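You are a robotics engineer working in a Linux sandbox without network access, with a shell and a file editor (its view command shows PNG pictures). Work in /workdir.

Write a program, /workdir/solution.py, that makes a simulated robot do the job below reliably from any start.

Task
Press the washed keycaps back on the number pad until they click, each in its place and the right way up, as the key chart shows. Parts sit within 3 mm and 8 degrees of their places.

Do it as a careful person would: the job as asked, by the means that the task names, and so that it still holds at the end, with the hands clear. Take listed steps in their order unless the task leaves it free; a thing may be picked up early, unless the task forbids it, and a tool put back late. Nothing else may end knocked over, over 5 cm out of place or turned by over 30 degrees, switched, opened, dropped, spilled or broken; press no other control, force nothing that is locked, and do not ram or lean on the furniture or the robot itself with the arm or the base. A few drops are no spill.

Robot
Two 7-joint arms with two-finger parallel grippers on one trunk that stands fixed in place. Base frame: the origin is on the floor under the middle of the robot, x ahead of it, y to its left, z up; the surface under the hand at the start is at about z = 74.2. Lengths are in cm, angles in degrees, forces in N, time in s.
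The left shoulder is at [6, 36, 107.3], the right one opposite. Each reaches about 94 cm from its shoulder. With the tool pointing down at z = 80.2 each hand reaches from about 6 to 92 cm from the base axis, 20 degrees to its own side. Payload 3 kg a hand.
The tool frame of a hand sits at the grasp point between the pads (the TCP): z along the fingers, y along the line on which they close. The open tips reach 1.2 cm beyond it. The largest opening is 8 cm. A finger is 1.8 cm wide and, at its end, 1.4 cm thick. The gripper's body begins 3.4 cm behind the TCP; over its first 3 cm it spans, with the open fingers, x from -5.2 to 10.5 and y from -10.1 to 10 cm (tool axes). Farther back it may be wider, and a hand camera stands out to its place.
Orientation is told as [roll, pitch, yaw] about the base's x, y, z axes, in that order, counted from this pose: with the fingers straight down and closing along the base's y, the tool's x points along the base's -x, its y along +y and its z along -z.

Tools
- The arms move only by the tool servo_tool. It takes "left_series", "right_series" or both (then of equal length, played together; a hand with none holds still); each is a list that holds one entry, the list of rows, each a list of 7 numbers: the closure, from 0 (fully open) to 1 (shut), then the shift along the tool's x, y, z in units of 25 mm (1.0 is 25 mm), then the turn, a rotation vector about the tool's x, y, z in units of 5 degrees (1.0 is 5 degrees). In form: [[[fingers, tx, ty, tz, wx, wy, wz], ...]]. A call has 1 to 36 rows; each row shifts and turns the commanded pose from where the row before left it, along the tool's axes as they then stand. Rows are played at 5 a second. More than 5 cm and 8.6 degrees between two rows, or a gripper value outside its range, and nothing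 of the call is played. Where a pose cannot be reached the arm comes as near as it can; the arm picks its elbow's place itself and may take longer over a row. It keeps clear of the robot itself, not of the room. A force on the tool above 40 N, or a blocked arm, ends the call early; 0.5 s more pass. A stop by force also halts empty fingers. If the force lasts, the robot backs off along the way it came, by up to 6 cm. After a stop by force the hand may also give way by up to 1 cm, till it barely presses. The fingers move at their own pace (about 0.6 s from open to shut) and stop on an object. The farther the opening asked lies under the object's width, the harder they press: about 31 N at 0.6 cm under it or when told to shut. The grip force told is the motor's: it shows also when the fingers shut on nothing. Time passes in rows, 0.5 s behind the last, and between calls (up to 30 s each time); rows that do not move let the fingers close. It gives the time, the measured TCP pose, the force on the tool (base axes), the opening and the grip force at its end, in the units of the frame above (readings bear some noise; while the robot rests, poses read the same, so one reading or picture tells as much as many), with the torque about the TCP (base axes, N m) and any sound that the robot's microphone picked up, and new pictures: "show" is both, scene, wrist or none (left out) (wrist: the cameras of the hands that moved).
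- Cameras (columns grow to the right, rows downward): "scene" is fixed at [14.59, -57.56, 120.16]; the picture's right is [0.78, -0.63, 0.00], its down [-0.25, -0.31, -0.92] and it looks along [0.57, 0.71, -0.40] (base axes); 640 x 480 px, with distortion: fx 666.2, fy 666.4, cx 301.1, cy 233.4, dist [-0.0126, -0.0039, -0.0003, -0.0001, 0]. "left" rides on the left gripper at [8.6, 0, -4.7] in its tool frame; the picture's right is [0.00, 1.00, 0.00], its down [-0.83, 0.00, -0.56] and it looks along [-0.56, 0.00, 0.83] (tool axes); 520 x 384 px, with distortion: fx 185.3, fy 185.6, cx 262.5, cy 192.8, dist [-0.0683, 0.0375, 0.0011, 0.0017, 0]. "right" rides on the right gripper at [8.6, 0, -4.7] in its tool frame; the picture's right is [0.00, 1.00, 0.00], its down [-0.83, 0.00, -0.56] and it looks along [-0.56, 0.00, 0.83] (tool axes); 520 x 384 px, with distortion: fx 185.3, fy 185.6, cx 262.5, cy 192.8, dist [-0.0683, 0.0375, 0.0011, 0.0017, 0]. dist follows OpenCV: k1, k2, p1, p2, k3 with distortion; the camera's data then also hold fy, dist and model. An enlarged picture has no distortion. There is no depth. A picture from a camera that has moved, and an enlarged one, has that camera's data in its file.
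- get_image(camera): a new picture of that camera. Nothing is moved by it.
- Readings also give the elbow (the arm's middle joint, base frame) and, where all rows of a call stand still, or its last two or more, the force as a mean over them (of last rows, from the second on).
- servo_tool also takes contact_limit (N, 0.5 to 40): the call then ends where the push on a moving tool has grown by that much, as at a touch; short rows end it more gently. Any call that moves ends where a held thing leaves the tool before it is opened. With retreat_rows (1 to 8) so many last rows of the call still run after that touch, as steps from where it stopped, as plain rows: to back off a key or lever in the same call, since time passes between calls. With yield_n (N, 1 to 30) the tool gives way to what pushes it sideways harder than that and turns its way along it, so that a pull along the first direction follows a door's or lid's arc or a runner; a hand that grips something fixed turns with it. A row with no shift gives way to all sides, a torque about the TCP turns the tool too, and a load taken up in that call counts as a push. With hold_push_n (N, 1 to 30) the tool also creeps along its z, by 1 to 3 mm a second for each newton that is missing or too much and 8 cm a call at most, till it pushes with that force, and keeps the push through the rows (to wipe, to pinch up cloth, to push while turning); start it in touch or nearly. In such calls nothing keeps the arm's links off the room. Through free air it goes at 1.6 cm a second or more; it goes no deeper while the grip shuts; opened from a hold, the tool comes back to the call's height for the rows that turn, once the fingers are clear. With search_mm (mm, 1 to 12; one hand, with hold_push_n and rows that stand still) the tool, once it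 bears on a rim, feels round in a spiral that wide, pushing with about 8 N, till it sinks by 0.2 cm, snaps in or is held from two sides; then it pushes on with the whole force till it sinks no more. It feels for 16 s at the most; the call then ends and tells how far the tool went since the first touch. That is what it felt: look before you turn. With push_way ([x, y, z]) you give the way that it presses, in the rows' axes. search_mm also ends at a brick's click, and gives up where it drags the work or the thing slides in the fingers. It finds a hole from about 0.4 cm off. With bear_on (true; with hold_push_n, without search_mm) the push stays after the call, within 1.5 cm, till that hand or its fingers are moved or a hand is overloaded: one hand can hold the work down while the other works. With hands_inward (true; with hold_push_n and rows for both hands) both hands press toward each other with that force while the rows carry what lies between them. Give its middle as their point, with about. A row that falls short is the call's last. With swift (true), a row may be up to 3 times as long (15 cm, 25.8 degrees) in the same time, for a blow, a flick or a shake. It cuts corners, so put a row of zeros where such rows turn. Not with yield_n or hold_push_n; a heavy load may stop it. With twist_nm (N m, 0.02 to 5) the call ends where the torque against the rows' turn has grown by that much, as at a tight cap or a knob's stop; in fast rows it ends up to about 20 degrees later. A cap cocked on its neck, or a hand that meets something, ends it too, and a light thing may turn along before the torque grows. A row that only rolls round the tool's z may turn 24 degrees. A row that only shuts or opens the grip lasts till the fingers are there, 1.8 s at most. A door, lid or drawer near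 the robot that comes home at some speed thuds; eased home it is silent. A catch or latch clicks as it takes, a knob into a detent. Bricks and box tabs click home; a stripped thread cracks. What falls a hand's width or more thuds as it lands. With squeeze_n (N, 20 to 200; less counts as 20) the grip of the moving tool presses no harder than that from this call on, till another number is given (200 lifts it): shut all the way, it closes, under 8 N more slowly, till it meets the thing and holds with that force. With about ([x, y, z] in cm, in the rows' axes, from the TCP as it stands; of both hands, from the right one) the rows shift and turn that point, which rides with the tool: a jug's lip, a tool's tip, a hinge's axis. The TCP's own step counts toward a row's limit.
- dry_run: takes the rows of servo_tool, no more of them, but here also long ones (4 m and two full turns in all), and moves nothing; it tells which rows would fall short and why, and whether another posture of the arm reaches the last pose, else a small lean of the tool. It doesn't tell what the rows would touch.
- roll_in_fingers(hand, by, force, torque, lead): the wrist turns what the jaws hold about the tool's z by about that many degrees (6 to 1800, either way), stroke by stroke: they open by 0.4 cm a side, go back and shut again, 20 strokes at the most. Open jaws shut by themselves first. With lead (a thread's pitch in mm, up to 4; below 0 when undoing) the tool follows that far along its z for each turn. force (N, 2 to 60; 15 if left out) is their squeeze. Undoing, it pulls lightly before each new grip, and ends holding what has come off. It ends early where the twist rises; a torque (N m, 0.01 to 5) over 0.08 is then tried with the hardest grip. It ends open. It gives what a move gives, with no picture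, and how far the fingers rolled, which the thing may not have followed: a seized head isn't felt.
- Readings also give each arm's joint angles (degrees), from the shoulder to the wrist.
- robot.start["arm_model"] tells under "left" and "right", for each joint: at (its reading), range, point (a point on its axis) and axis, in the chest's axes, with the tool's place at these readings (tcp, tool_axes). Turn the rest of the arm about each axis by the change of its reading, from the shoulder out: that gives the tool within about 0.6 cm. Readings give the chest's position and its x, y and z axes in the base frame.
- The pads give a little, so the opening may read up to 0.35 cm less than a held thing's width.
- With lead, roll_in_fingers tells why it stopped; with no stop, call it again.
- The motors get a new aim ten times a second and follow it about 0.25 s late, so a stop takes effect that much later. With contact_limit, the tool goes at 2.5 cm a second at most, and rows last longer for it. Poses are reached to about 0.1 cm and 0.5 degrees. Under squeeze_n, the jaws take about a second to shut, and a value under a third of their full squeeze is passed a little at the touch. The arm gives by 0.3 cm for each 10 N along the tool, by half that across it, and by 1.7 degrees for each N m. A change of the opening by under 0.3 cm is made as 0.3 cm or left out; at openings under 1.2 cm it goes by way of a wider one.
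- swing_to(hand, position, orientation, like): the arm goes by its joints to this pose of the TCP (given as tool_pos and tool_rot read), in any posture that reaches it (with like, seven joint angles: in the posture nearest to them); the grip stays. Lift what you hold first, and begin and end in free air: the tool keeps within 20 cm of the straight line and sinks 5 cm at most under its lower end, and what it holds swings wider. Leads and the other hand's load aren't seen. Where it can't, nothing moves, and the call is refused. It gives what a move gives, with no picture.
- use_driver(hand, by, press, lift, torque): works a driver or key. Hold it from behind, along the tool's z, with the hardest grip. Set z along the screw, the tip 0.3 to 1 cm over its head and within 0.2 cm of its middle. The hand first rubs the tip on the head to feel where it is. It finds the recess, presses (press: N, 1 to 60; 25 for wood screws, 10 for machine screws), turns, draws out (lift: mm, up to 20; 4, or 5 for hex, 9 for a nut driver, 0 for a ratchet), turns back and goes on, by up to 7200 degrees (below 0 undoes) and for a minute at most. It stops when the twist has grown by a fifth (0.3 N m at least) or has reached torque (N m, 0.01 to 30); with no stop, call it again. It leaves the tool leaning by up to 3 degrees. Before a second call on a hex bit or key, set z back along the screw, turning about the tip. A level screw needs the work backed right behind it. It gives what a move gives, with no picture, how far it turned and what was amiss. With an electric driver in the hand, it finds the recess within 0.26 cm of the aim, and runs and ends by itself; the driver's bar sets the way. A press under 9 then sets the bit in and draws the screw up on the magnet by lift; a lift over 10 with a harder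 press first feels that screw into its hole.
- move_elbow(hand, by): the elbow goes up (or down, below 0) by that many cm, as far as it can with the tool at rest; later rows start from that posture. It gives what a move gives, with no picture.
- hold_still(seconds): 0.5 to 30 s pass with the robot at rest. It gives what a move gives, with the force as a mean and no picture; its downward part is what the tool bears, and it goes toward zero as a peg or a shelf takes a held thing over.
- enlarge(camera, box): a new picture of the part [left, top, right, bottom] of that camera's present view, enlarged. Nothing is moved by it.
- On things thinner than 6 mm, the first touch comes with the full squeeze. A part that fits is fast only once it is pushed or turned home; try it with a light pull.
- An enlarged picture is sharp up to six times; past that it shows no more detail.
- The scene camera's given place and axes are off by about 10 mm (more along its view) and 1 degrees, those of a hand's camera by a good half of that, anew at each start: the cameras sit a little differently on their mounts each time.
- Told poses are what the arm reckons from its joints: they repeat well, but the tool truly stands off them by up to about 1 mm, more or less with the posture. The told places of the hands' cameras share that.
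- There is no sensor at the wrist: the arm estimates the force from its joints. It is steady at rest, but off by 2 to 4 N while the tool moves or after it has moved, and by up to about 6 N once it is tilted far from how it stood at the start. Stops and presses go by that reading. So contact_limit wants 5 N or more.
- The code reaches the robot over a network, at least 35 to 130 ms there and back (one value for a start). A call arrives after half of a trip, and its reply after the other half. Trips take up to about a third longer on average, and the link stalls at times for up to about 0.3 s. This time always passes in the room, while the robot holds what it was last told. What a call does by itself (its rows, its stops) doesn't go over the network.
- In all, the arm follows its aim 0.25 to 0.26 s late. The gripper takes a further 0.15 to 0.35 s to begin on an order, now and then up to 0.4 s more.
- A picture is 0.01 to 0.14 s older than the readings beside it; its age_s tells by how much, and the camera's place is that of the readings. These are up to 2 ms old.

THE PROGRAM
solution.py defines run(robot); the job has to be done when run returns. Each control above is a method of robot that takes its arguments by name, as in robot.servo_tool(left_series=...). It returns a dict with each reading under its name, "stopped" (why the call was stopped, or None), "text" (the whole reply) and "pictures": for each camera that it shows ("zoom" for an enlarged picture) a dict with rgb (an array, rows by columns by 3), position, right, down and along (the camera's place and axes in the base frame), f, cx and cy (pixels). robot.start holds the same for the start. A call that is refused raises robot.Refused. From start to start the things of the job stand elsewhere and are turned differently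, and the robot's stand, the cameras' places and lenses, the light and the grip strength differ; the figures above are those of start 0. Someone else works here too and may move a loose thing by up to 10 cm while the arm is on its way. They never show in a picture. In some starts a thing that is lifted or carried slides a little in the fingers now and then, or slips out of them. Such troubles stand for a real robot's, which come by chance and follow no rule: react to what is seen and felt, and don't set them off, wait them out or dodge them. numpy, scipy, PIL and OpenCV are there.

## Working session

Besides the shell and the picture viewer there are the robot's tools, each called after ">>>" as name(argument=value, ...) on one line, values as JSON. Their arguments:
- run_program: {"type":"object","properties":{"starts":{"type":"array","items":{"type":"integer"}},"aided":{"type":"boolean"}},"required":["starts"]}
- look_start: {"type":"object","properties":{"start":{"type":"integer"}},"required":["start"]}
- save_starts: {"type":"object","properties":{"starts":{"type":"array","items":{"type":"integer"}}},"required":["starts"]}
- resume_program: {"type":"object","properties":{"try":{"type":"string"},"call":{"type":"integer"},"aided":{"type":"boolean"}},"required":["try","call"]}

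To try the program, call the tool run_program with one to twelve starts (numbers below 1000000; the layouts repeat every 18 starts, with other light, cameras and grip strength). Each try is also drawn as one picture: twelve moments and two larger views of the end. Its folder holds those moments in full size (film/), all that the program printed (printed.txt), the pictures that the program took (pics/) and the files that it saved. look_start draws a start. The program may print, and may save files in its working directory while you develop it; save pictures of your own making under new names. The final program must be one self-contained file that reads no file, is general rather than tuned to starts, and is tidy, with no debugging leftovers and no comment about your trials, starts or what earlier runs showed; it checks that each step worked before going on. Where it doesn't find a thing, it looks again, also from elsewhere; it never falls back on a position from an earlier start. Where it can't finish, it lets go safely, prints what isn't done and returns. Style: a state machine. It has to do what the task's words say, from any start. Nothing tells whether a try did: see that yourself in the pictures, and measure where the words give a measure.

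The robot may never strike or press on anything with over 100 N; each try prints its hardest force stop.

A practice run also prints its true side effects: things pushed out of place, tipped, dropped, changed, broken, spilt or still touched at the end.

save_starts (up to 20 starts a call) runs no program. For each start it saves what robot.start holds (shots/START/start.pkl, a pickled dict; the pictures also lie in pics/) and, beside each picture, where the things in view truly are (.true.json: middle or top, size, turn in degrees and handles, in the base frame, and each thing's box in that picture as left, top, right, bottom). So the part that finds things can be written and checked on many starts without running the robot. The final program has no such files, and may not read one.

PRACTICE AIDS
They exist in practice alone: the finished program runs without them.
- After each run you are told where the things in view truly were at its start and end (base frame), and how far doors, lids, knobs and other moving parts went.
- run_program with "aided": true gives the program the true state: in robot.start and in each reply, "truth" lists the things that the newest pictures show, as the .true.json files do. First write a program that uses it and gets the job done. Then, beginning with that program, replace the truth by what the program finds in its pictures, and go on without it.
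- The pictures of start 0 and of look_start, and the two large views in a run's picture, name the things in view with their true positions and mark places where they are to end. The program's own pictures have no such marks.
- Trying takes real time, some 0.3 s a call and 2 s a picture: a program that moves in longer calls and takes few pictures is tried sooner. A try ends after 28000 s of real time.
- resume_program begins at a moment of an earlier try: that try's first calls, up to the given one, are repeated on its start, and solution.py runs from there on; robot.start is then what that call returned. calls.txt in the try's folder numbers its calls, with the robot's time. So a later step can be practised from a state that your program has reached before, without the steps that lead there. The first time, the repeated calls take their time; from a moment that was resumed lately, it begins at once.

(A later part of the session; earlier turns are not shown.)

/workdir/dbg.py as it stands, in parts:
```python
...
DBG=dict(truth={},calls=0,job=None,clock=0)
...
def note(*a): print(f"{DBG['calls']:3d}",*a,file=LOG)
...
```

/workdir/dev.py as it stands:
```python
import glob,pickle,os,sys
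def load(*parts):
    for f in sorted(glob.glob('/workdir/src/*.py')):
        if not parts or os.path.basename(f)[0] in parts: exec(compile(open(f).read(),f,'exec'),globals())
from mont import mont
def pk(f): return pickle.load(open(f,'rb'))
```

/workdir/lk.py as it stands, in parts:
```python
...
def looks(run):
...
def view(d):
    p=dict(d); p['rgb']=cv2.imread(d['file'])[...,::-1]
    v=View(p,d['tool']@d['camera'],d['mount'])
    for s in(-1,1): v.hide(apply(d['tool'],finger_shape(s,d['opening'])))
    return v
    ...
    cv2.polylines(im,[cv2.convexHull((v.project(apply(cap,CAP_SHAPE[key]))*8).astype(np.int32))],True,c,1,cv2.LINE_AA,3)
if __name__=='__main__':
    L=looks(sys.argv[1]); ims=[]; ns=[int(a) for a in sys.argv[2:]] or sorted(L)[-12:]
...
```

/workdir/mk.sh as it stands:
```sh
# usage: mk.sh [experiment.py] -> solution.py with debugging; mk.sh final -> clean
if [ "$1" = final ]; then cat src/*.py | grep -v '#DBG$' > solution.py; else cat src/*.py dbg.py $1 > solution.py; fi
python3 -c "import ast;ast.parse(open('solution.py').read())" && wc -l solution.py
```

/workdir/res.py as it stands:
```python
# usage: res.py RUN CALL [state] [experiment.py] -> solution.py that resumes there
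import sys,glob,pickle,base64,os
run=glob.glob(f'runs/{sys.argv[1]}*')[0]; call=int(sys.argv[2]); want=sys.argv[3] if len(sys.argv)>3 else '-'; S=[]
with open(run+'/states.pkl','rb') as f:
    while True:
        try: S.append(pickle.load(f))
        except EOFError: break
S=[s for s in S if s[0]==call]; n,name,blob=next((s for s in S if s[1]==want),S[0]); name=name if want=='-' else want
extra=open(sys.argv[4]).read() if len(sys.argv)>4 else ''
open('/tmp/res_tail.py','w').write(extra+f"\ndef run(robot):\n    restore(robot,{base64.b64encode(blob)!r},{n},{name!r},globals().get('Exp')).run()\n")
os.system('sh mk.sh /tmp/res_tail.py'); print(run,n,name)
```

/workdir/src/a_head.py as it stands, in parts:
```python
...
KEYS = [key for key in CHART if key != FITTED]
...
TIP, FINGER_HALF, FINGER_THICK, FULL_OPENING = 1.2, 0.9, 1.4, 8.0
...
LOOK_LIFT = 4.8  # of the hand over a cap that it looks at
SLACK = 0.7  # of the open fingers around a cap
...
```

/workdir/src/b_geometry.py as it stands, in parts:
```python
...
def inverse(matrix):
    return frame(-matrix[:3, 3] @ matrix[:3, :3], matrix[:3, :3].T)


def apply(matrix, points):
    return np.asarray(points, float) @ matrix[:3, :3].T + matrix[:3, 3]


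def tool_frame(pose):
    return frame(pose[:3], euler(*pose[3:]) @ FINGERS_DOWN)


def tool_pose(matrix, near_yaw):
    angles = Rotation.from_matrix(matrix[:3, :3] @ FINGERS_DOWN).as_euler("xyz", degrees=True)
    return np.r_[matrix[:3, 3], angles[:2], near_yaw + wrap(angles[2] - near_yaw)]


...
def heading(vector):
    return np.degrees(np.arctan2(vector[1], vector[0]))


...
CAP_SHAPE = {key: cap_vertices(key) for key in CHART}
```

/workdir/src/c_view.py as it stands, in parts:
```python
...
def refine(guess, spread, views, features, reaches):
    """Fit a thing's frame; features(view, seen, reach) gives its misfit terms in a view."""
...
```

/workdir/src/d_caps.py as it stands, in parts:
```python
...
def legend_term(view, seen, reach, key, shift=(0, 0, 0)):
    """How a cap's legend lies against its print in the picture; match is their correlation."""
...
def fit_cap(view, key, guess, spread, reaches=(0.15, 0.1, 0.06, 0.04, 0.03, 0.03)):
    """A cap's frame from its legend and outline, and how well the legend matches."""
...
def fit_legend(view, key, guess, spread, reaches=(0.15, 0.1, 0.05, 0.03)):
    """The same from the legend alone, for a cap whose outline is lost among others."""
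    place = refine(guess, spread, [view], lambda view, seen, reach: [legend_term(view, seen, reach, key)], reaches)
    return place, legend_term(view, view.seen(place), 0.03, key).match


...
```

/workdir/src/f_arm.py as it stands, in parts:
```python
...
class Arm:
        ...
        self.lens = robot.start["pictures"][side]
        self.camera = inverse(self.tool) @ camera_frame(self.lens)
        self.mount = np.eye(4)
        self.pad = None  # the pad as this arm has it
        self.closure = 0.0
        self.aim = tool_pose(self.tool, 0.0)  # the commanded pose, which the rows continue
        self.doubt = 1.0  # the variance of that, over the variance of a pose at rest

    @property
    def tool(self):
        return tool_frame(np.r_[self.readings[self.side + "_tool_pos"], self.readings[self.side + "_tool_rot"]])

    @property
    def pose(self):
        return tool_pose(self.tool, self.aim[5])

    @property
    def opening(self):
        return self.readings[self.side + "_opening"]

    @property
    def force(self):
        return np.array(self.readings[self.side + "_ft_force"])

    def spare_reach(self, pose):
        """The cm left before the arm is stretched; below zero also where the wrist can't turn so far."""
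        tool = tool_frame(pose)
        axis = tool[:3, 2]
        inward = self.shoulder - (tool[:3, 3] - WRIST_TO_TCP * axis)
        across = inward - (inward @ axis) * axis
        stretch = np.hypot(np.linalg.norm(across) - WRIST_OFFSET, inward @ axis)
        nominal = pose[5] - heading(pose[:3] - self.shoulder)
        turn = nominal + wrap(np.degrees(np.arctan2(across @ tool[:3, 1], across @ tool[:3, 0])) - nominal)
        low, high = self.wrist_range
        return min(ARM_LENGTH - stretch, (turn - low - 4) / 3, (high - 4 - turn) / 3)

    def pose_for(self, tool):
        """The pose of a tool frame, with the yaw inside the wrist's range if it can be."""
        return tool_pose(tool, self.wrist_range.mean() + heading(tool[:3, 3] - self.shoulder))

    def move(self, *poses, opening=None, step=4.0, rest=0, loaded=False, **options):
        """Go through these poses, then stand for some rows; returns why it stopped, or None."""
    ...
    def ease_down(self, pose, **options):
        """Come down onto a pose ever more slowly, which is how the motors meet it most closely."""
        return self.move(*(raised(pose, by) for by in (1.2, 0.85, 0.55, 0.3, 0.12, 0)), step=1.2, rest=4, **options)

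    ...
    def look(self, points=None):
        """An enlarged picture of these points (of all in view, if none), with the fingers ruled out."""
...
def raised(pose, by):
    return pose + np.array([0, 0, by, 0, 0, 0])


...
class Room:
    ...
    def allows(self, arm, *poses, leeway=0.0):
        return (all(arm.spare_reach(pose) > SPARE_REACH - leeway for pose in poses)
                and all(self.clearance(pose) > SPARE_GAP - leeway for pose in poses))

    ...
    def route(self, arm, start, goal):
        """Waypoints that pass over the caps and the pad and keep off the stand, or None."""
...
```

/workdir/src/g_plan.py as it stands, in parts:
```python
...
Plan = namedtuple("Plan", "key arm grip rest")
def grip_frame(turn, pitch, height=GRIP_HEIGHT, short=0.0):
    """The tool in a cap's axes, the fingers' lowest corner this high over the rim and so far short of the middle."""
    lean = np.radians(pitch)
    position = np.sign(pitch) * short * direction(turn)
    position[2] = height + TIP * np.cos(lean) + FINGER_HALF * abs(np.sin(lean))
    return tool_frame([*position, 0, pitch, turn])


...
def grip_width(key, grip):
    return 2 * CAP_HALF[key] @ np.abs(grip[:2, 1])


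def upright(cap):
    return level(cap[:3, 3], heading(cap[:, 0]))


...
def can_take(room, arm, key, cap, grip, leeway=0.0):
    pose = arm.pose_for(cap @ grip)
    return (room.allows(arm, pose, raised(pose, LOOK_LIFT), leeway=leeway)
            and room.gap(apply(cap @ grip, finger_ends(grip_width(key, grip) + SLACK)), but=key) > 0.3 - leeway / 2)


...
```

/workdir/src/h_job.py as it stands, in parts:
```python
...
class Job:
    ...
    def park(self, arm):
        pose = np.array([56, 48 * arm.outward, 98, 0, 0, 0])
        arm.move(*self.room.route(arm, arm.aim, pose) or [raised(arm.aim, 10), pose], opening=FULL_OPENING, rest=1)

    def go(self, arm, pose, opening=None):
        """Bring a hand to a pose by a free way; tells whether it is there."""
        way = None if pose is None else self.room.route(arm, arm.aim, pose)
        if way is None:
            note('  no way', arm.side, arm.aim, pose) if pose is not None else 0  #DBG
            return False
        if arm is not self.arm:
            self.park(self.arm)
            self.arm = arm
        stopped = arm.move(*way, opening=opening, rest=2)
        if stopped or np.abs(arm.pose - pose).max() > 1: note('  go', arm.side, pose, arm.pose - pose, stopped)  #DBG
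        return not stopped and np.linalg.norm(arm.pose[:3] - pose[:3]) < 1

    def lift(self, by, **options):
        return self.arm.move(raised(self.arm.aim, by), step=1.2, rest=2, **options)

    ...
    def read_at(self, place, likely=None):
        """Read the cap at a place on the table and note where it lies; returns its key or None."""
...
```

>>> resume_program(try="016_start2", call=271, aided=true)

```text
start 2: the program ran to its end; ended at 524 s after 37 calls; force stops 0; side effects: none; picture: runs/020_start2/film.png
truly, at the start (base frame, cm): slash keycap middle [74.9, 6.1, 74.8], turned -81.0 degrees; star keycap middle [75.2, 10.1, 74.8], turned 14.0 degrees; minus keycap middle [54.9, 4.4, 74.8], turned -91.0 degrees; seven keycap middle [59.5, -11.1, 74.8], turned 180.0 degrees; eight keycap middle [74.4, 20.7, 74.8], turned 120.0 degrees; nine keycap middle [83.0, -22.2, 74.8], turned 23.0 degrees; plus keycap middle [70.8, 7.6, 74.8], turned -13.0 degrees; four keycap middle [60.2, 20.2, 74.8], turned -18.0 degrees; five keycap middle [67.1, 15.9, 74.8], turned 178.0 degrees; six keycap middle [54.1, -30.0, 74.8], turned 99.0 degrees; one keycap middle [79.7, -8.2, 74.8], turned -96.0 degrees; two keycap middle [45.5, 23.2, 74.6], turned -20.0 degrees; three keycap middle [65.7, -13.7, 74.8], turned 83.0 degrees; enter keycap middle [69.3, -27.8, 74.8], turned 23.0 degrees; zero keycap middle [45.7, -16.8, 74.6], turned -105.0 degrees; point keycap middle [58.3, -20.2, 74.8], turned 129.0 degrees
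truly, at the end (base frame, cm): slash keycap middle [74.9, 6.1, 74.8], turned -81.0 degrees; star keycap middle [71.7, -2.9, 76.8], turned 91.0 degrees; minus keycap middle [71.7, -4.9, 76.8], turned 89.0 degrees; seven keycap middle [59.9, -6.0, 74.8], turned -176.0 degrees; eight keycap middle [74.4, 20.7, 74.8], turned 120.0 degrees; nine keycap middle [83.0, -22.2, 74.8], turned 23.0 degrees; plus keycap middle [70.8, 7.6, 74.8], turned -13.0 degrees; four keycap middle [67.9, 0.9, 76.8], turned 90.0 degrees; five keycap middle [67.1, 15.9, 74.8], turned 178.0 degrees; six keycap middle [67.9, -3.0, 76.8], turned 92.0 degrees; one keycap middle [79.7, -8.2, 74.8], turned -96.0 degrees; two keycap middle [45.5, 23.2, 74.6], turned -20.0 degrees; three keycap middle [66.0, -3.0, 76.8], turned 90.0 degrees; enter keycap middle [65.1, -4.9, 76.8], turned 90.0 degrees; zero keycap middle [64.1, -0.1, 76.8], turned 90.0 degrees; point keycap middle [64.1, -3.0, 76.8], turned 90.0 degrees
clock: 415.2
left_tool_pos: [74.87, 6.1, 92.41]
left_tool_rot: [0.0, -0.2, 8.7]
left_ft_force: [0.8, 1.0, 0.5]
left_ft_torque: [-0.26, 0.17, -0.08]
left_opening: 2.52
left_gripper_force: 0.1
left_joint angles: [163.5, -78.3, -97.5, 67.4, -76.5, 87.7, 58.5]
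left_elbow: [38.19, 37.01, 112.69]
left hand out of reach, approached as far as the arm can: row 1
right_tool_pos: [55.94, -47.99, 97.99]
right_tool_rot: [0.1, 0.2, 0.1]
right_ft_force: [0.2, -0.9, -0.9]
right_ft_torque: [0.21, -0.01, -0.04]
right_opening: 8.0
right_gripper_force: 0.0
right_joint angles: [65.1, 6.0, -79.0, 131.5, 7.9, 47.9, -19.4]
right_elbow: [15.4, -34.99, 138.61]
chest position: [-0.02, 0.01, 107.3]
chest axes: [[1.0, 0.0, 0.0001], [0.0, 1.0, 0.0], [-0.0001, 0.0, 1.0]]
clock: 421.1
left_tool_pos: [60.0, 15.01, 91.94]
left_tool_rot: [0.0, 0.1, -0.1]
left_ft_force: [-1.6, 2.2, 1.4]
left_ft_torque: [-0.36, -0.07, 0.06]
left_opening: 2.52
left_gripper_force: 0.2
left_joint angles: [28.2, 16.8, -7.1, 120.5, 3.1, 42.9, 19.1]
left_elbow: [21.39, 28.9, 135.2]
right_tool_pos: [55.98, -47.99, 97.95]
right_tool_rot: [0.1, 0.2, 0.1]
right_ft_force: [2.5, -1.0, -0.1]
right_ft_torque: [0.17, 0.26, -0.05]
right_opening: 8.0
right_gripper_force: 0.1
right_joint angles: [64.9, 6.1, -78.8, 131.5, 8.1, 47.8, -19.5]
right_elbow: [15.4, -34.99, 138.61]
chest position: [-0.0, 0.01, 107.3]
chest axes: [[1.0, -0.0001, -0.0001], [0.0001, 1.0, 0.0], [0.0001, 0.0, 1.0]]
```

```bash
cd /workdir && sed 's/  */ /g' runs/020*/log.txt
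```

```text
272 up [75. 6. 92. -0. -0. 9.] [163.3, -80.0, -95.2, 67.3, -79.0, 89.1, 58.8] [38.29, 37.11, 112.0] 414.2
273 elbow [75. 6. 92. -0. -0. 9.] [163.5, -78.3, -97.5, 67.4, -76.5, 87.7, 58.5] [38.19, 37.01, 112.69] 415.2
274 moved [60. 15. 92. -0. 0. 0.] [130.6, -74.4, -91.1, 114.3, -76.1, 82.7, 64.0] [32.09, 53.8, 115.59] 417.2
275 swung [60. 15. 92. 0. 0. -0.] [28.2, 16.8, -7.1, 120.5, 3.1, 42.9, 19.1] [21.39, 28.9, 135.2] 421.1
276 go [63. 38. 81. -0. 0. 86.] [20.8, 30.8, -21.3, 121.1, 21.0, 31.4, 69.8] [28.37, 30.7, 130.49] 424.3
277 go [57. 11. 81. 0. -0. 52.] [38.9, 28.3, -12.0, 123.5, 11.4, 29.3, 70.2] [24.31, 23.51, 131.31] 426.7
278 go [60. 18. 81. -0. 0. 31.] [27.8, 28.6, -8.4, 122.5, 8.5, 29.2, 43.9] [26.29, 26.7, 131.1] 428.3
279 go [ 64. 6. 81. 0. 0. 41.] [35.3, 39.4, -9.1, 102.4, 9.2, 39.1, 61.8] [28.31, 21.81, 126.49] 429.9
280 go [ 56. 13. 97. 0. 0. -67.] [18.0, 8.2, 7.1, 124.3, -1.4, 47.6, -41.4] [17.7, 31.18, 137.39] 433.7
281 go [56. 48. 98. -0. -0. 0.] [-1.7, 0.9, -11.9, 132.0, 0.5, 47.0, -13.8] [14.51, 38.0, 138.81] 436.5
282 go [56. 14. 81. -0. -0. 90.] [31.2, 25.4, -6.9, 128.5, 6.4, 26.4, 108.7] [24.43, 26.0, 132.3] 439.9
283 go [ 71. 17. 97. -0. -0. -103.] [-3.9, 29.5, 23.9, 95.2, -13.4, 58.3, -78.2] [28.28, 34.19, 131.08] 445.7
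284 go [ 52. 38. 81. -0. 0. -148.] [-29.8, 17.8, 23.1, 144.7, -21.3, 19.9, -135.2] [22.31, 41.6, 135.12] 448.5
285 go [67. 29. 81. 0. 0. -8.] [8.8, 34.2, -2.2, 111.7, 2.1, 34.4, -3.0] [30.3, 32.52, 128.8] 453.1
286 elbow [67. 29. 81. 0. 0. -8.] [8.8, 34.2, -2.1, 111.7, 2.1, 34.3, -3.0] [30.3, 32.52, 128.8] 454.0
287 go [ 48. 22. 81. 0. 0. 59.] [33.8, 15.2, -13.5, 147.3, 12.2, 18.3, 67.6] [20.41, 28.69, 135.7] 456.8
288 go [56. 48. 98. 0. -0. -0.] [12.1, 1.1, -25.6, 131.9, 0.6, 46.9, -14.1] [14.61, 37.8, 138.69] 459.4
289 go [ 63. 28. 97. 0. -0. -138.] [14.8, 12.2, -6.8, 118.7, 2.1, 49.2, -131.8] [20.41, 33.18, 136.5] 464.0
290 go [ 74. 24. 97. -0. 0. -126.] [18.0, 30.4, -9.8, 91.0, 5.5, 59.2, -119.4] [28.29, 30.21, 130.41] 465.6
291 go [ 73. -0. 97. 0. -0. -157.] [28.6, 47.1, -0.4, 62.2, 0.5, 70.8, -129.2] [31.31, 22.29, 122.69] 468.0
292 go [ 75. 33. 97. 0. 0. -48.] [22.5, 32.7, -24.6, 90.3, 15.0, 60.1, -53.8] [28.91, 30.19, 129.79] 471.8
293 go [ 55. -10. 97. -0. -0. 1.] [62.6, 28.9, -23.2, 95.9, 12.9, 57.7, 35.7] [19.0, 18.11, 131.29] 475.2
294 go [56. 48. 98. -0. 0. 0.] [31.1, 1.2, -44.8, 131.9, 1.3, 47.3, -14.3] [14.6, 37.61, 138.78] 479.2
295 go [68. 30. 81. 0. -0. 90.] [40.2, 42.2, -36.3, 109.1, 37.0, 41.1, 72.0] [29.11, 22.79, 126.31] 482.6
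296 go [ 51. 14. 81. 0. 0. -62.] [34.5, 21.1, -7.7, 136.6, 6.4, 22.5, -40.2] [22.3, 26.11, 133.79] 487.4
297 elbow [ 51. 14. 81. 0. 0. -62.] [34.5, 21.1, -7.7, 136.6, 6.4, 22.5, -40.2] [22.3, 26.11, 133.79] 488.3
298 go [66. -9. 97. -0. 0. 9.] [48.6, 43.7, -17.9, 70.3, 13.6, 67.9, 38.7] [26.12, 16.99, 124.7] 491.1
299 go [ 77. 31. 81. 0. 0. 5.] [19.4, 50.5, -19.7, 84.6, 20.3, 48.4, -2.3] [34.59, 28.88, 121.41] 494.5
300 go [ 54. 28. 97. -0. -0. -121.] [12.9, -1.8, -4.0, 136.9, 0.1, 45.0, -111.7] [13.19, 34.89, 139.09] 498.7
301 go [56. 48. 98. 0. -0. -0.] [-0.3, 1.1, -13.3, 131.8, 0.4, 46.9, -13.9] [14.69, 37.89, 138.7] 502.9
302 go [ 59. 6. 97. 0. 0. 14.] [27.1, 16.7, 2.8, 112.0, -1.1, 51.4, 44.4] [20.9, 27.91, 135.19] 506.1
303 go [ 52. 10. 81. 0. -0. -106.] [9.8, 25.4, 18.0, 130.3, -17.4, 26.2, -64.6] [25.9, 30.02, 132.51] 510.3
304 go [60. -5. 81. 0. 0. -3.] [38.0, 42.6, -1.3, 95.9, 1.2, 41.6, 33.3] [27.79, 19.21, 125.0] 513.9
305 go [ 59. 26. 81. 0. -0. -59.] [2.2, 25.0, 7.5, 129.2, -7.1, 25.9, -44.0] [26.7, 34.1, 132.5] 516.5
306 go [ 76. 22. 81. 0. 0. 47.] [22.6, 48.8, -13.5, 85.9, 13.9, 47.2, 50.9] [33.61, 26.6, 122.1] 520.3
307 go [56. 48. 98. 0. -0. 0.] [5.3, 0.9, -18.7, 132.1, 0.3, 46.9, -13.3] [14.52, 37.88, 138.79] 523.3
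308 elbow [56. 48. 98. 0. -0. 0.] [5.3, 0.9, -18.7, 132.1, 0.4, 46.9, -13.3] [14.52, 37.88, 138.79] 524.2
```

```bash
cd /workdir && python3 - <<'E'
p='src/f_arm.py'; s=open(p).read()
s=s.replace('''    def spare_reach(self, pose):''','''    @property
    def twisted(self):
        """Whether the upper arm has rolled so far that the shoulder may run out of range."""
        return abs(self.readings[self.side + "_joint angles"][2]) > 60

    def untwist(self):
        """Take up the plain posture, elbow up, for the present pose."""
        bearing = heading(self.aim[:3] - self.shoulder)
        like = [-self.outward * bearing, 20, 0, 110, 0, 55, self.outward * (self.aim[5] - bearing)]
        try:
            self.readings = self.robot.swing_to(hand=self.side, position=self.aim[:3].tolist(),
                                                orientation=self.aim[3:].tolist(), like=like)
        except self.robot.Refused as refusal:
            print(f"The {self.side} arm keeps its posture: {refusal}")
        self.aim, self.doubt = self.pose, 100.0
        note('  untwist', self.side, self.readings[self.side + "_joint angles"])  #DBG

    def spare_reach(self, pose):''',1)
open(p,'w').write(s)
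p='src/h_job.py'; s=open(p).read()
s=s.replace('''        pose = np.array([56, 48 * arm.outward, 98, 0, 0, 0])
        arm.move(*self.room.route(arm, arm.aim, pose) or [raised(arm.aim, 10), pose], opening=FULL_OPENING, rest=1)
''','''        pose = np.array([60, 50 * arm.outward, 93, 0, 0, 0], float)
        arm.move(*self.room.route(arm, arm.aim, pose) or [raised(arm.aim, 10), pose], opening=FULL_OPENING, rest=1)
        if arm.twisted:
            arm.untwist()
''')
s=s.replace('''        stopped = arm.move(*way, opening=opening, rest=2)
''','''        stopped = arm.move(*way, opening=opening, rest=2)
        if arm.twisted and self.held is None and not stopped:
            self.park(arm)
            stopped = arm.move(*self.room.route(arm, arm.aim, pose) or [], opening=opening, rest=2)
''')
open(p,'w').write(s)
E
cat > x1.py <<'E'
class Exp(Job):
    def run(self):
        for key,cap0 in sorted(self.room.loose.items(),key=lambda kv:kv[1][1,3]):
            cap=upright(cap0); arm=self.arms[int(cap[1,3]<0)]
            grips=[g for g in (grip_frame(t,0) for t in ((0,90,180,270) if KEYS.index(key)%2 else (90,270,0,180))) if can_take(self.room,arm,key,cap,g)]
            if not grips: continue
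            grip=grips[0]; self.plan=Plan(key,arm,grip,None); self.held=None
            pose=arm.pose_for(cap@grip); w=grip_width(key,grip)+SLACK
            above=raised(pose,6)-np.r_[7*tool_frame(pose)[:3,0],0,0,0]
            if not self.room.allows(arm,above) or not self.go(arm,raised(pose,LOOK_LIFT),w): continue
            if self.read_at(cap[:3,3],key)!=key: continue
            cap=upright(self.room.loose[key]); pose=arm.pose_for(cap@grip); box=apply(cap,CAP_SHAPE[key]*1.6)
            arm.move(above,rest=4); arm.look(box)
            arm.move(raised(pose,LOOK_LIFT),rest=4); arm.look(box)
            arm.ease_down(pose); arm.look(box)
            arm.move(opening=0,rest=4); arm.look(box); self.held=inverse(arm.tool)@cap
            self.lift(3); arm.look(apply(arm.tool@self.held,CAP_SHAPE[key]*1.6))
            arm.ease_down(raised(pose,.1)); arm.move(opening=w,rest=4); self.held=None; self.lift(LOOK_LIFT)
E
python3 res.py 016_start9 74 choose x1.py
```

```text
1458 solution.py
runs/016_start9 74 choose
```

>>> resume_program(try="016_start9", call=74)

```text
start 9: the program ran to its end; ended at 392 s after 202 calls; force stops 0; side effects: none; picture: runs/021_start9/film.png
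truly, at the start (base frame, cm): slash keycap middle [67.1, 6.3, 74.8], turned 179.0 degrees; star keycap middle [67.9, 15.9, 74.8], turned 5.0 degrees; minus keycap middle [59.0, 15.1, 74.8], turned -177.0 degrees; seven keycap middle [58.0, -4.3, 74.8], turned 3.0 degrees; eight keycap middle [80.2, 4.1, 74.8], turned -111.0 degrees; nine keycap middle [83.8, -32.6, 74.8], turned 136.0 degrees; plus keycap middle [51.1, 6.9, 74.6], turned -172.0 degrees; four keycap middle [64.6, 27.7, 74.8], turned 26.0 degrees; five keycap middle [59.7, 21.8, 74.8], turned 164.0 degrees; six keycap middle [73.1, -29.9, 74.8], turned 11.0 degrees; one keycap middle [75.4, -17.0, 74.8], turned 125.0 degrees; two keycap middle [73.0, 31.6, 74.8], turned 104.0 degrees; three keycap middle [53.9, -24.0, 74.8], turned -153.0 degrees; enter keycap middle [67.3, -31.0, 74.8], turned 105.0 degrees; zero keycap middle [68.1, -17.8, 74.8], turned -93.0 degrees; point keycap middle [61.2, -22.4, 74.8], turned 111.0 degrees
truly, at the end (base frame, cm): slash keycap middle [67.1, 6.3, 74.8], turned 179.0 degrees; star keycap middle [67.9, 15.9, 74.8], turned 5.0 degrees; minus keycap middle [59.0, 15.1, 74.8], turned -177.0 degrees; seven keycap middle [58.0, -4.2, 74.8], turned 2.0 degrees; eight keycap middle [80.2, 4.1, 74.8], turned -111.0 degrees; nine keycap middle [83.8, -32.6, 74.8], turned 136.0 degrees; plus keycap middle [51.1, 7.0, 74.6], turned -172.0 degrees; four keycap middle [64.5, 27.7, 74.8], turned 26.0 degrees; five keycap middle [59.8, 21.8, 74.8], turned 163.0 degrees; six keycap middle [73.1, -29.8, 74.8], turned 10.0 degrees; one keycap middle [67.4, -12.3, 74.8], turned 132.0 degrees; two keycap middle [73.1, 31.6, 74.8], turned 104.0 degrees; three keycap middle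 [53.9, -24.0, 74.8], turned -152.0 degrees; enter keycap middle [67.3, -31.0, 74.8], turned 105.0 degrees; zero keycap middle [68.1, -17.9, 74.8], turned -93.0 degrees; point keycap middle [61.2, -22.4, 74.8], turned 111.0 degrees
```

```bash
cd /workdir && python3 res.py 016_start5 72 choose x1.py
```

```text
1458 solution.py
runs/016_start5 72 choose
```

>>> resume_program(try="016_start5", call=72)

```text
start 5: the program ran to its end; ended at 342 s after 181 calls; force stops 0; side effects: none; picture: runs/022_start5/film.png
truly, at the start (base frame, cm): slash keycap middle [74.7, 21.1, 74.8], turned -17.0 degrees; star keycap middle [86.0, 20.9, 74.8], turned -152.0 degrees; minus keycap middle [70.5, 16.5, 74.8], turned 158.0 degrees; seven keycap middle [76.4, -5.3, 74.8], turned 143.0 degrees; eight keycap middle [83.8, 31.6, 74.8], turned -2.0 degrees; nine keycap middle [73.3, -24.8, 74.8], turned 179.0 degrees; plus keycap middle [53.7, 18.4, 74.6], turned 45.0 degrees; four keycap middle [65.7, 42.7, 74.8], turned -96.0 degrees; five keycap middle [69.9, 25.9, 74.8], turned 46.0 degrees; six keycap middle [56.1, -12.5, 74.6], turned -60.0 degrees; one keycap middle [84.4, -6.8, 74.8], turned 60.0 degrees; two keycap middle [73.0, 30.5, 74.8], turned -8.0 degrees; three keycap middle [61.1, -14.2, 74.8], turned 35.0 degrees; enter keycap middle [77.8, -15.3, 74.8], turned -111.0 degrees; zero keycap middle [71.4, -9.7, 74.8], turned 128.0 degrees; point keycap middle [67.0, -0.7, 74.8], turned 88.0 degrees
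truly, at the end (base frame, cm): slash keycap middle [74.7, 21.2, 74.8], turned -17.0 degrees; star keycap middle [86.0, 20.9, 74.8], turned -152.0 degrees; minus keycap middle [70.5, 16.4, 74.8], turned 157.0 degrees; seven keycap middle [76.4, -5.3, 74.8], turned 143.0 degrees; eight keycap middle [83.8, 31.6, 74.8], turned -2.0 degrees; nine keycap middle [73.4, -24.7, 74.8], turned 180.0 degrees; plus keycap middle [53.7, 18.4, 74.6], turned 45.0 degrees; four keycap middle [65.7, 42.7, 74.8], turned -96.0 degrees; five keycap middle [69.9, 25.9, 74.8], turned 46.0 degrees; six keycap middle [56.1, -12.6, 74.6], turned -61.0 degrees; one keycap middle [84.4, -6.8, 74.8], turned 60.0 degrees; two keycap middle [73.1, 30.4, 74.8], turned -8.0 degrees; three keycap middle [61.1, -14.3, 74.8], turned 35.0 degrees; enter keycap middle [77.8, -15.3, 74.8], turned -111.0 degrees; zero keycap middle [71.4, -9.7, 74.8], turned 128.0 degrees; point keycap middle [67.0, -0.7, 74.8], turned 88.0 degrees
```

```bash
cd /workdir && cat > hold1.py <<'E'
from lk import *
def groups(run):
    L=looks(run); G=[]; cur=[]
    for n,d in L.items():
        if 'read_at' in d['names']: cur=[]; G.append(cur)
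        else: cur.append(d)
    return [g for g in G if len(g)==5]
S=[.3,.3,.3,3,3,5]
T=lambda tool,cap: (inverse(tool)@cap)
def rep(tool,ref,cap):
    # shift of the cap's middle in the tool's axes; + x is toward the camera, + z is down
    a=apply(T(tool,cap),[0,0,.6])-apply(T(tool,ref),[0,0,.6]); r=Rotation.from_matrix(T(tool,cap)[:3,:3]@T(tool,ref)[:3,:3].T).as_rotvec(degrees=True)
    return np.r_[a,r[:2]]
if __name__=='__main__':
  for run in sys.argv[1:]:
    R=[]
    for g in groups(run):
        key=g[0]['key']; V=[view(d) for d in g]; cap=g[0]['loose'][key]
        gold=refine(cap,S,V[:3],lambda v,s,r:[legend_term(v,s,r,key)],(.2,.15,.1,.06,.04,.03,.03))
        tool=g[2]['tool']
        a=fit_cap(V[1],key,gold,S)[0]; b=fit_cap(V[2],key,gold,S)[0]; c=fit_legend(V[2],key,gold,[.3,.3,.3,.1,.1,5])[0]
        e=fit_cap(V[3],key,gold,[.1,.1,.1,1.5,1.5,2])[0]; ref=g[4]['tool']@inverse(tool)@gold; f=fit_cap(V[4],key,ref,[.1,.1,.1,1.5,1.5,2])[0]
        row=[rep(tool,gold,a)[:3],rep(tool,gold,b),rep(tool,gold,c)[:3],rep(g[3]['tool'],g[3]['tool']@inverse(tool)@gold,e),rep(g[4]['tool'],ref,f)]
        print(key.ljust(5),g[0]['hand'][0],apply(T(tool,gold),[0,0,0]),*row); R.append(np.concatenate(row))
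    print('mean',np.mean(R,0)); print('std ',np.std(R,0))
E
python3 hold1.py 021 022 | sed 's/  */ /g'
```

```text
enter r [ 0.03 -0.05 1.54] [ 0.01 -0. -0.03] [ 0.01 0.01 -0. 0.1 0.05] [-0.05 0.01 0.03] [ 0.01 0.09 -0.02 -0.21 0.07] [-0.01 0.08 -0.01 -0.16 0.11]
six r [ 0.03 0. 1.57] [ 0.05 -0. -0.05] [ 0.03 0.01 -0.01 0.14 0.31] [-0.04 0.02 0.02] [ 0.26 0.03 -0.28 0.59 1.34] [-0. 0.01 -0.01 0.03 1.21]
three r [ 0.02 -0.02 1.48] [-0. -0. -0.02] [-0.05 0.02 0.03 -0.13 -0.39] [-0.02 0.02 0.02] [ 0.15 0.05 -0.13 0.62 0.22] [-0.03 0.05 -0.04 0.83 -0.25]
point r [ 0. 0.03 1.57] [ 0.05 -0.01 -0.05] [ 0.02 0. -0.01 -0.08 -0.11] [ 0.02 0. -0.01] [ 0.05 0.01 -0.06 0.3 -0.09] [ 0.03 0.01 -0.05 0.34 -0.19]
zero r [-0.02 -0.08 1.47] [-0.02 0. 0. ] [-0.04 0.02 0.02 0.06 -0.51] [-0.03 0.02 0.02] [-0.02 0.11 -0.01 -0.64 -0.56] [-0.03 0.11 -0. -0.68 -0.52]
seven r [-0.07 -0.05 1.57] [ 0.07 -0.03 -0.06] [ 0.07 0.01 -0.03 0.22 0.09] [ 0.02 0.01 -0.01] [ 0.1 0.09 -0.11 0.38 0.71] [ 0.07 0.09 -0.09 0.49 0.59]
slash l [-0.06 -0.03 1.52] [ 0.03 0.01 -0.05] [ 0.05 0. -0.03 -0.1 0.23] [-0.01 -0. 0.01] [ 0.13 0.04 -0.12 -0.34 0.76] [ 0.05 0.04 -0.07 -0.07 0.43]
plus l [-0.01 0.07 1.49] [ 0.02 -0. -0.02] [ 0.03 0. -0.01 0.1 0.49] [ 0. 0. -0.] [ 0.06 -0.05 -0.06 0.28 0.64] [ 0.03 -0.05 -0.05 0.21 0.55]
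minus l [-0.02 -0.03 1.49] [ 0.04 0. -0.03] [ 0.05 0.01 -0.03 -0.01 0.39] [-0. 0.01 -0. ] [ 0.22 0.05 -0.19 0.76 0.9 ] [ 0.05 0.05 -0.09 0.97 0.33]
star l [-0.02 -0.03 1.56] [ 0.02 -0.01 -0.06] [ 0.03 0. -0.01 -0.04 0.08] [ 0.01 -0. -0.01] [ 0.06 0.05 -0.23 1.33 0.27] [-0.32 -0.03 0.12 2.97 2.88]
five l [ 0.01 -0.02 1.53] [ 0.03 -0.01 -0.02] [ 0.04 0.04 -0.03 -0.04 0.37] [-0. 0.04 -0. ] [ 0.1 0.04 -0.09 0.76 1.03] [ 0.06 0.04 -0.07 0.74 0.88]
four l [-0.01 -0.02 1.53] [ 0.04 0.01 -0.04] [ 0.03 0. -0.01 -0.09 0.37] [-0.02 -0. 0.01] [ 0.06 0.03 -0.1 1.39 0.74] [ 0.04 0.03 -0.09 1.38 0.65]
two l [-0.04 -0. 1.53] [ 0.02 -0. -0.01] [ 0.02 0.02 -0.02 -0.04 -0.08] [ 0.02 0.02 -0.02] [ 0.07 0.01 -0.08 -0.16 0.25] [ 0.03 0.01 -0.06 -0.33 0.05]
mean [ 0.03 -0. -0.04 0.02 0.01 -0.01 0.01 0.1 -0.01 0.01 0. 0.1 0.04 -0.11 0.39 0.48 -0. 0.03 -0.04 0.52 0.52]
std [ 0.02 0.01 0.02 0.03 0.01 0.02 0.1 0.3 0.02 0.01 0.01 0.08 0.04 0.08 0.59 0.49 0.1 0.04 0.05 0.9 0.82]
nine r [-0.03 -0.01 1.51] [ 0.02 -0.03 -0.01] [ 0.03 0. -0.02 0.07 0.11] [-0.02 0. 0.01] [ 0.05 0.02 -0.08 0.7 0.48] [ 0.04 0.02 -0.07 0.72 0.46]
enter r [-0.03 0.01 1.54] [ 0.02 0.01 -0.04] [ 0.03 -0.01 -0.01 -0. 0.36] [ 0.01 -0. -0. ] [ 0.02 -0.01 -0.01 0.09 0.36] [ 0.02 -0.01 -0.01 0.03 0.33]
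three r [ 0. 0.02 1.53] [-0.01 0.01 -0.02] [ 0. -0.01 -0. -0.22 -0.55] [-0. -0.01 0.01] [ 0.05 -0.01 -0.06 -0.68 -0.36] [ 0.03 -0.01 -0.05 -0.67 -0.43]
six r [-0.04 -0.03 1.49] [ 0.02 -0.01 -0.02] [-0. 0. -0. -0.28 -0.04] [-0.04 0. 0.02] [ 0.23 0.04 -0.21 1.01 1.15] [ 0.02 0.04 -0.09 1.24 0.41]
zero r [ 0.05 0. 1.49] [-0.02 -0.02 -0.01] [-0.03 -0. 0.02 0.04 -0.46] [-0.02 -0. 0.01] [-0.02 0.01 -0.01 0.09 -0.43] [-0.02 0.01 -0.01 0.02 -0.4 ]
point r [-0.04 0.02 1.52] [ 0.04 0.01 -0.08] [ 0.04 -0.01 -0.03 -0.93 -0.63] [ 0.06 -0.02 -0.03] [ 0.07 -0.02 -0.08 -1.13 -0.51] [ 0.06 -0.02 -0.07 -1.16 -0.57]
minus l [-0.07 0.07 1.52] [ 0.03 -0.01 -0.02] [ 0.07 -0. -0.04 -0.15 0.28] [ 0.01 -0. -0.01] [ 0.25 -0.07 -0.2 -0.23 1.1 ] [ 0.08 -0.05 -0.09 -0.64 0.33]
plus l [-0.07 0.02 1.57] [ 0.05 -0.02 -0.04] [ 0.07 -0.01 -0.05 0.11 0.6 ] [ 0.05 -0.01 -0.03] [ 0.09 -0. -0.09 0.01 0.78] [ 0.07 -0. -0.08 0.07 0.65]
slash l [-0.02 0.03 1.56] [ 0.03 -0. -0.04] [ 0.06 -0.01 -0.04 -0.61 0.29] [-0.02 -0.01 0.01] [ 0.1 -0.02 -0.09 -1.16 -0.09] [ 0.08 -0.02 -0.08 -1.07 -0.14]
five l [-0.04 0.1 1.54] [ 0.01 -0. -0.02] [ 0.05 -0.02 -0.03 0.15 0.32] [-0.01 -0.01 0.01] [ 0.09 -0.09 -0.14 -1.56 0.16] [ 0.07 -0.09 -0.12 -1.44 0.04]
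two l [-0.01 -0.03 1.5 ] [ 0.03 -0.02 -0. ] [-0. 0. -0. -0.12 -0.31] [ 0.01 0. -0.01] [ 0. 0.06 -0.08 2.73 0.47] [-0.02 0.06 -0.06 2.7 0.54]
four l [-0.08 -0. 1.57] [ 0.02 -0.04 -0.02] [ 0.09 0.01 -0.05 -0.08 0.73] [-0.01 0.01 0.01] [ 0.11 0.02 -0.13 1.03 1.33] [ 0.09 0.02 -0.11 1.01 1.24]
mean [ 0.02 -0.01 -0.03 0.03 -0. -0.02 -0.17 0.06 0. -0. 0. 0.09 -0.01 -0.1 0.08 0.37 0.04 -0. -0.07 0.07 0.2 ]
std [ 0.02 0.02 0.02 0.03 0.01 0.02 0.3 0.43 0.03 0.01 0.02 0.08 0.04 0.06 1.14 0.61 0.04 0.04 0.03 1.15 0.5 ]
```

```bash
cd /workdir && cat > hold2.py <<'E'
from hold1 import *
for run in sys.argv[1:]:
    R=[]
    for g in groups(run):
        key=g[0]['key']; V=[view(d) for d in g]; cap=g[0]['loose'][key]
        gold=refine(cap,S,V[:3],lambda v,s,r:[legend_term(v,s,r,key)],(.2,.15,.1,.06,.04,.03,.03))
        tool=g[2]['tool']; L=[.3,.3,.3,0,0,5]
        A=fit_legend(V[1],key,upright(cap),L)[0]; B=fit_legend(V[2],key,upright(cap),L)[0]; top=fit_legend(V[0],key,upright(cap),L)[0]
        AB=refine(A,L,V[1:3],lambda v,s,r:[legend_term(v,s,r,key)],(.1,.06,.04,.03,.03))
        move=g[4]['tool']@inverse(tool); ref=move@gold
        along_y=abs(T(tool,gold)[1,1])>.7
        sp=[.3,.3,.3,3,0,3] if along_y else [.3,.3,.3,0,3,3]
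        C,m=fit_legend(V[4],key,move@A,sp,(.3,.2,.15,.1,.05,.03,.03))
        C2,m2=fit_legend(V[4],key,C,[.3,.3,.3,3,3,3],(.05,.03,.03))
        row=[np.array([rep(tool,gold,x)[0] for x in (top,A,B,AB)]),rep(g[4]['tool'],ref,C),rep(g[4]['tool'],ref,C2),np.array([m,apply(T(g[4]['tool'],C),[0,0,.28])[1],tool_pose(inverse(C)@g[4]['tool'],45)[5]%90])]
        print(key.ljust(5),g[0]['hand'][0],*row); R.append(np.concatenate(row))
    print('mean',np.mean(R,0)); print('std ',np.std(R,0))
E
python3 hold2.py 021 022 | sed 's/  */ /g'
```

```text
enter r [ 0.01 0.02 -0.04 -0.03] [-0.01 0.23 -0.01 -0.5 0.23] [-0.05 0.22 0.02 0.29 1.21] [ 0.54 0.19 0.01]
six r [ 0. 0.04 -0.02 0. ] [-0.07 0.04 -0.12 0.96 0.08] [-0.09 0.04 -0.11 0.99 0.03] [ 0.98 0.04 0.36]
three r [ 0.01 0.01 -0.01 -0.04] [-0.03 0.05 -0.04 0.8 0.12] [-0.04 0.05 -0.04 0.81 0.04] [ 0.96 0.03 89.78]
point r [ 0.01 0.07 0.02 0.01] [ 0.02 0.01 -0.04 0.32 0. ] [ 0.01 0.01 -0.04 0.32 -0.03] [ 0.99 0.04 89.72]
zero r [-0. -0.02 -0.06 -0.03] [-0.09 0.1 0.03 -0.45 -0.39] [-0.12 0.1 0.04 -0.46 -0.64] [ 0.98 0.03 0.5 ]
seven r [ 0. 0.04 0. 0.01] [-0.08 0.09 -0.03 0.63 -0.16] [-0.03 0.09 -0.05 0.5 0.35] [ 0.99 0.04 0.37]
slash l [ 0.01 0.03 -0. -0.04] [-0.03 0.04 -0.02 -0.22 0.12] [-0.06 0.04 -0.01 -0.25 -0.18] [ 0.99 0.02 89.67]
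plus l [ 0. 0.02 0.01 0. ] [ 0.01 -0.05 -0.04 0.24 0.11] [ 0. -0.05 -0.03 0.23 -0.11] [ 0.99 0.01 0.23]
minus l [ 0. 0.03 0.01 0.03] [-0. 0.04 -0.06 0.95 0.15] [-0.02 0.04 -0.05 0.96 -0.07] [ 0.99 0.01 89.48]
star l [ 0.01 0.02 0.02 -0.07] [ 0.01 0.05 -0.2 1.41 0.08] [-0.02 0.05 -0.18 1.46 -0.1 ] [ 0.99 0.01 89.98]
five l [ 0. 0.02 0.01 0.01] [-0.05 0.03 -0.01 0.62 0.15] [-0.06 0.03 -0. 0.64 0.04] [ 0.98 0.01 89.55]
four l [ 0. 0.04 0.01 0. ] [-0.03 0.03 -0.06 1.42 0.16] [-0.04 0.03 -0.05 1.43 0.05] [ 0.99 0.01 0.16]
two l [ 0. 0.04 0.06 0.03] [ 0.05 0.01 -0.06 -0.2 0.36] [ 0.03 0.01 -0.05 -0.2 0.18] [ 0.99 0.01 89.94]
mean [ 0. 0.03 -0. -0.01 -0.02 0.05 -0.05 0.46 0.08 -0.04 0.05 -0.04 0.52 0.06 0.95 0.03 48.44]
std [ 0. 0.02 0.03 0.03 0.04 0.06 0.05 0.63 0.18 0.04 0.06 0.05 0.59 0.4 0.12 0.05 44.6 ]
nine r [-0.01 -0.02 -0.03 0.01] [-0.09 0.02 -0. 0.6 -0.09] [-0.1 0.03 0. 0.6 -0.16] [ 0.99 0.01 0.08]
enter r [ 0.02 0.04 0.03 -0.02] [-0.02 -0.01 0.02 0.05 0.53] [-0.05 -0.01 0.03 0.06 -0.03] [ 0.97 0.01 0.29]
three r [ 0.01 0.02 0.02 -0.04] [ 0.01 -0.01 -0.03 -0.73 0.29] [-0.03 -0.01 -0.01 -0.64 -0.18] [ 0.95 0.01 89.97]
six r [-0. 0. -0.06 0. ] [-0.13 0.05 -0.01 1.29 -0.23] [-0.13 0.05 -0.01 1.31 -0.27] [ 0.97 0.01 0.23]
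zero r [-0. -0.02 -0.03 -0.03] [-0.06 0.01 0.02 0.08 -0.14] [-0.06 0.01 0.02 0.09 -0.18] [ 0.99 0.01 0.15]
point r [ 0.01 0.03 0.02 -0.04] [ 0.02 -0.02 -0.04 -0.98 -0.38] [ 0. -0.02 -0.03 -1. -0.52] [ 0.97 0.01 0.11]
minus l [-0. 0.02 0.01 0.04] [ 0.03 -0.05 -0.07 -0.34 0.12] [ 0.01 -0.05 -0.06 -0.38 -0.13] [ 0.97 0.02 0.21]
plus l [ 0. 0.05 0.05 0.04] [ 0.05 0. -0.06 0.04 0.28] [ 0.04 0. -0.06 0.03 0.15] [ 0.99 0.02 89.86]
slash l [ 0. 0.02 0.01 0. ] [-0.01 -0.01 -0.02 -0.51 0.32] [-0.13 0. 0.05 -0.65 -1.13] [ 0.97 0.03 0.71]
five l [ 0.01 0.01 -0. -0.02] [ 0.04 -0.08 -0.1 -1.72 0.16] [-0.03 -0.07 -0.06 -1.7 -0.67] [ 0.99 0.03 89.85]
two l [ 0. 0.06 0.03 0.09] [ 0. 0.06 -0.08 2.51 0.2 ] [-0.01 0.06 -0.07 2.53 0.1 ] [ 0.98 0.01 0.21]
four l [ 0.01 0.03 0.07 0.01] [ 0.03 0.03 -0.08 1.14 0.65] [-0.01 0.03 -0.05 1.17 0.39] [ 0.99 0.02 0.39]
mean [ 0. 0.02 0.01 0. -0.01 -0. -0.04 0.12 0.14 -0.04 0. -0.02 0.12 -0.22 0.98 0.01 22.67]
std [ 0.01 0.02 0.04 0.04 0.05 0.04 0.04 1.09 0.29 0.05 0.04 0.04 1.1 0.38 0.01 0.01 38.81]
```

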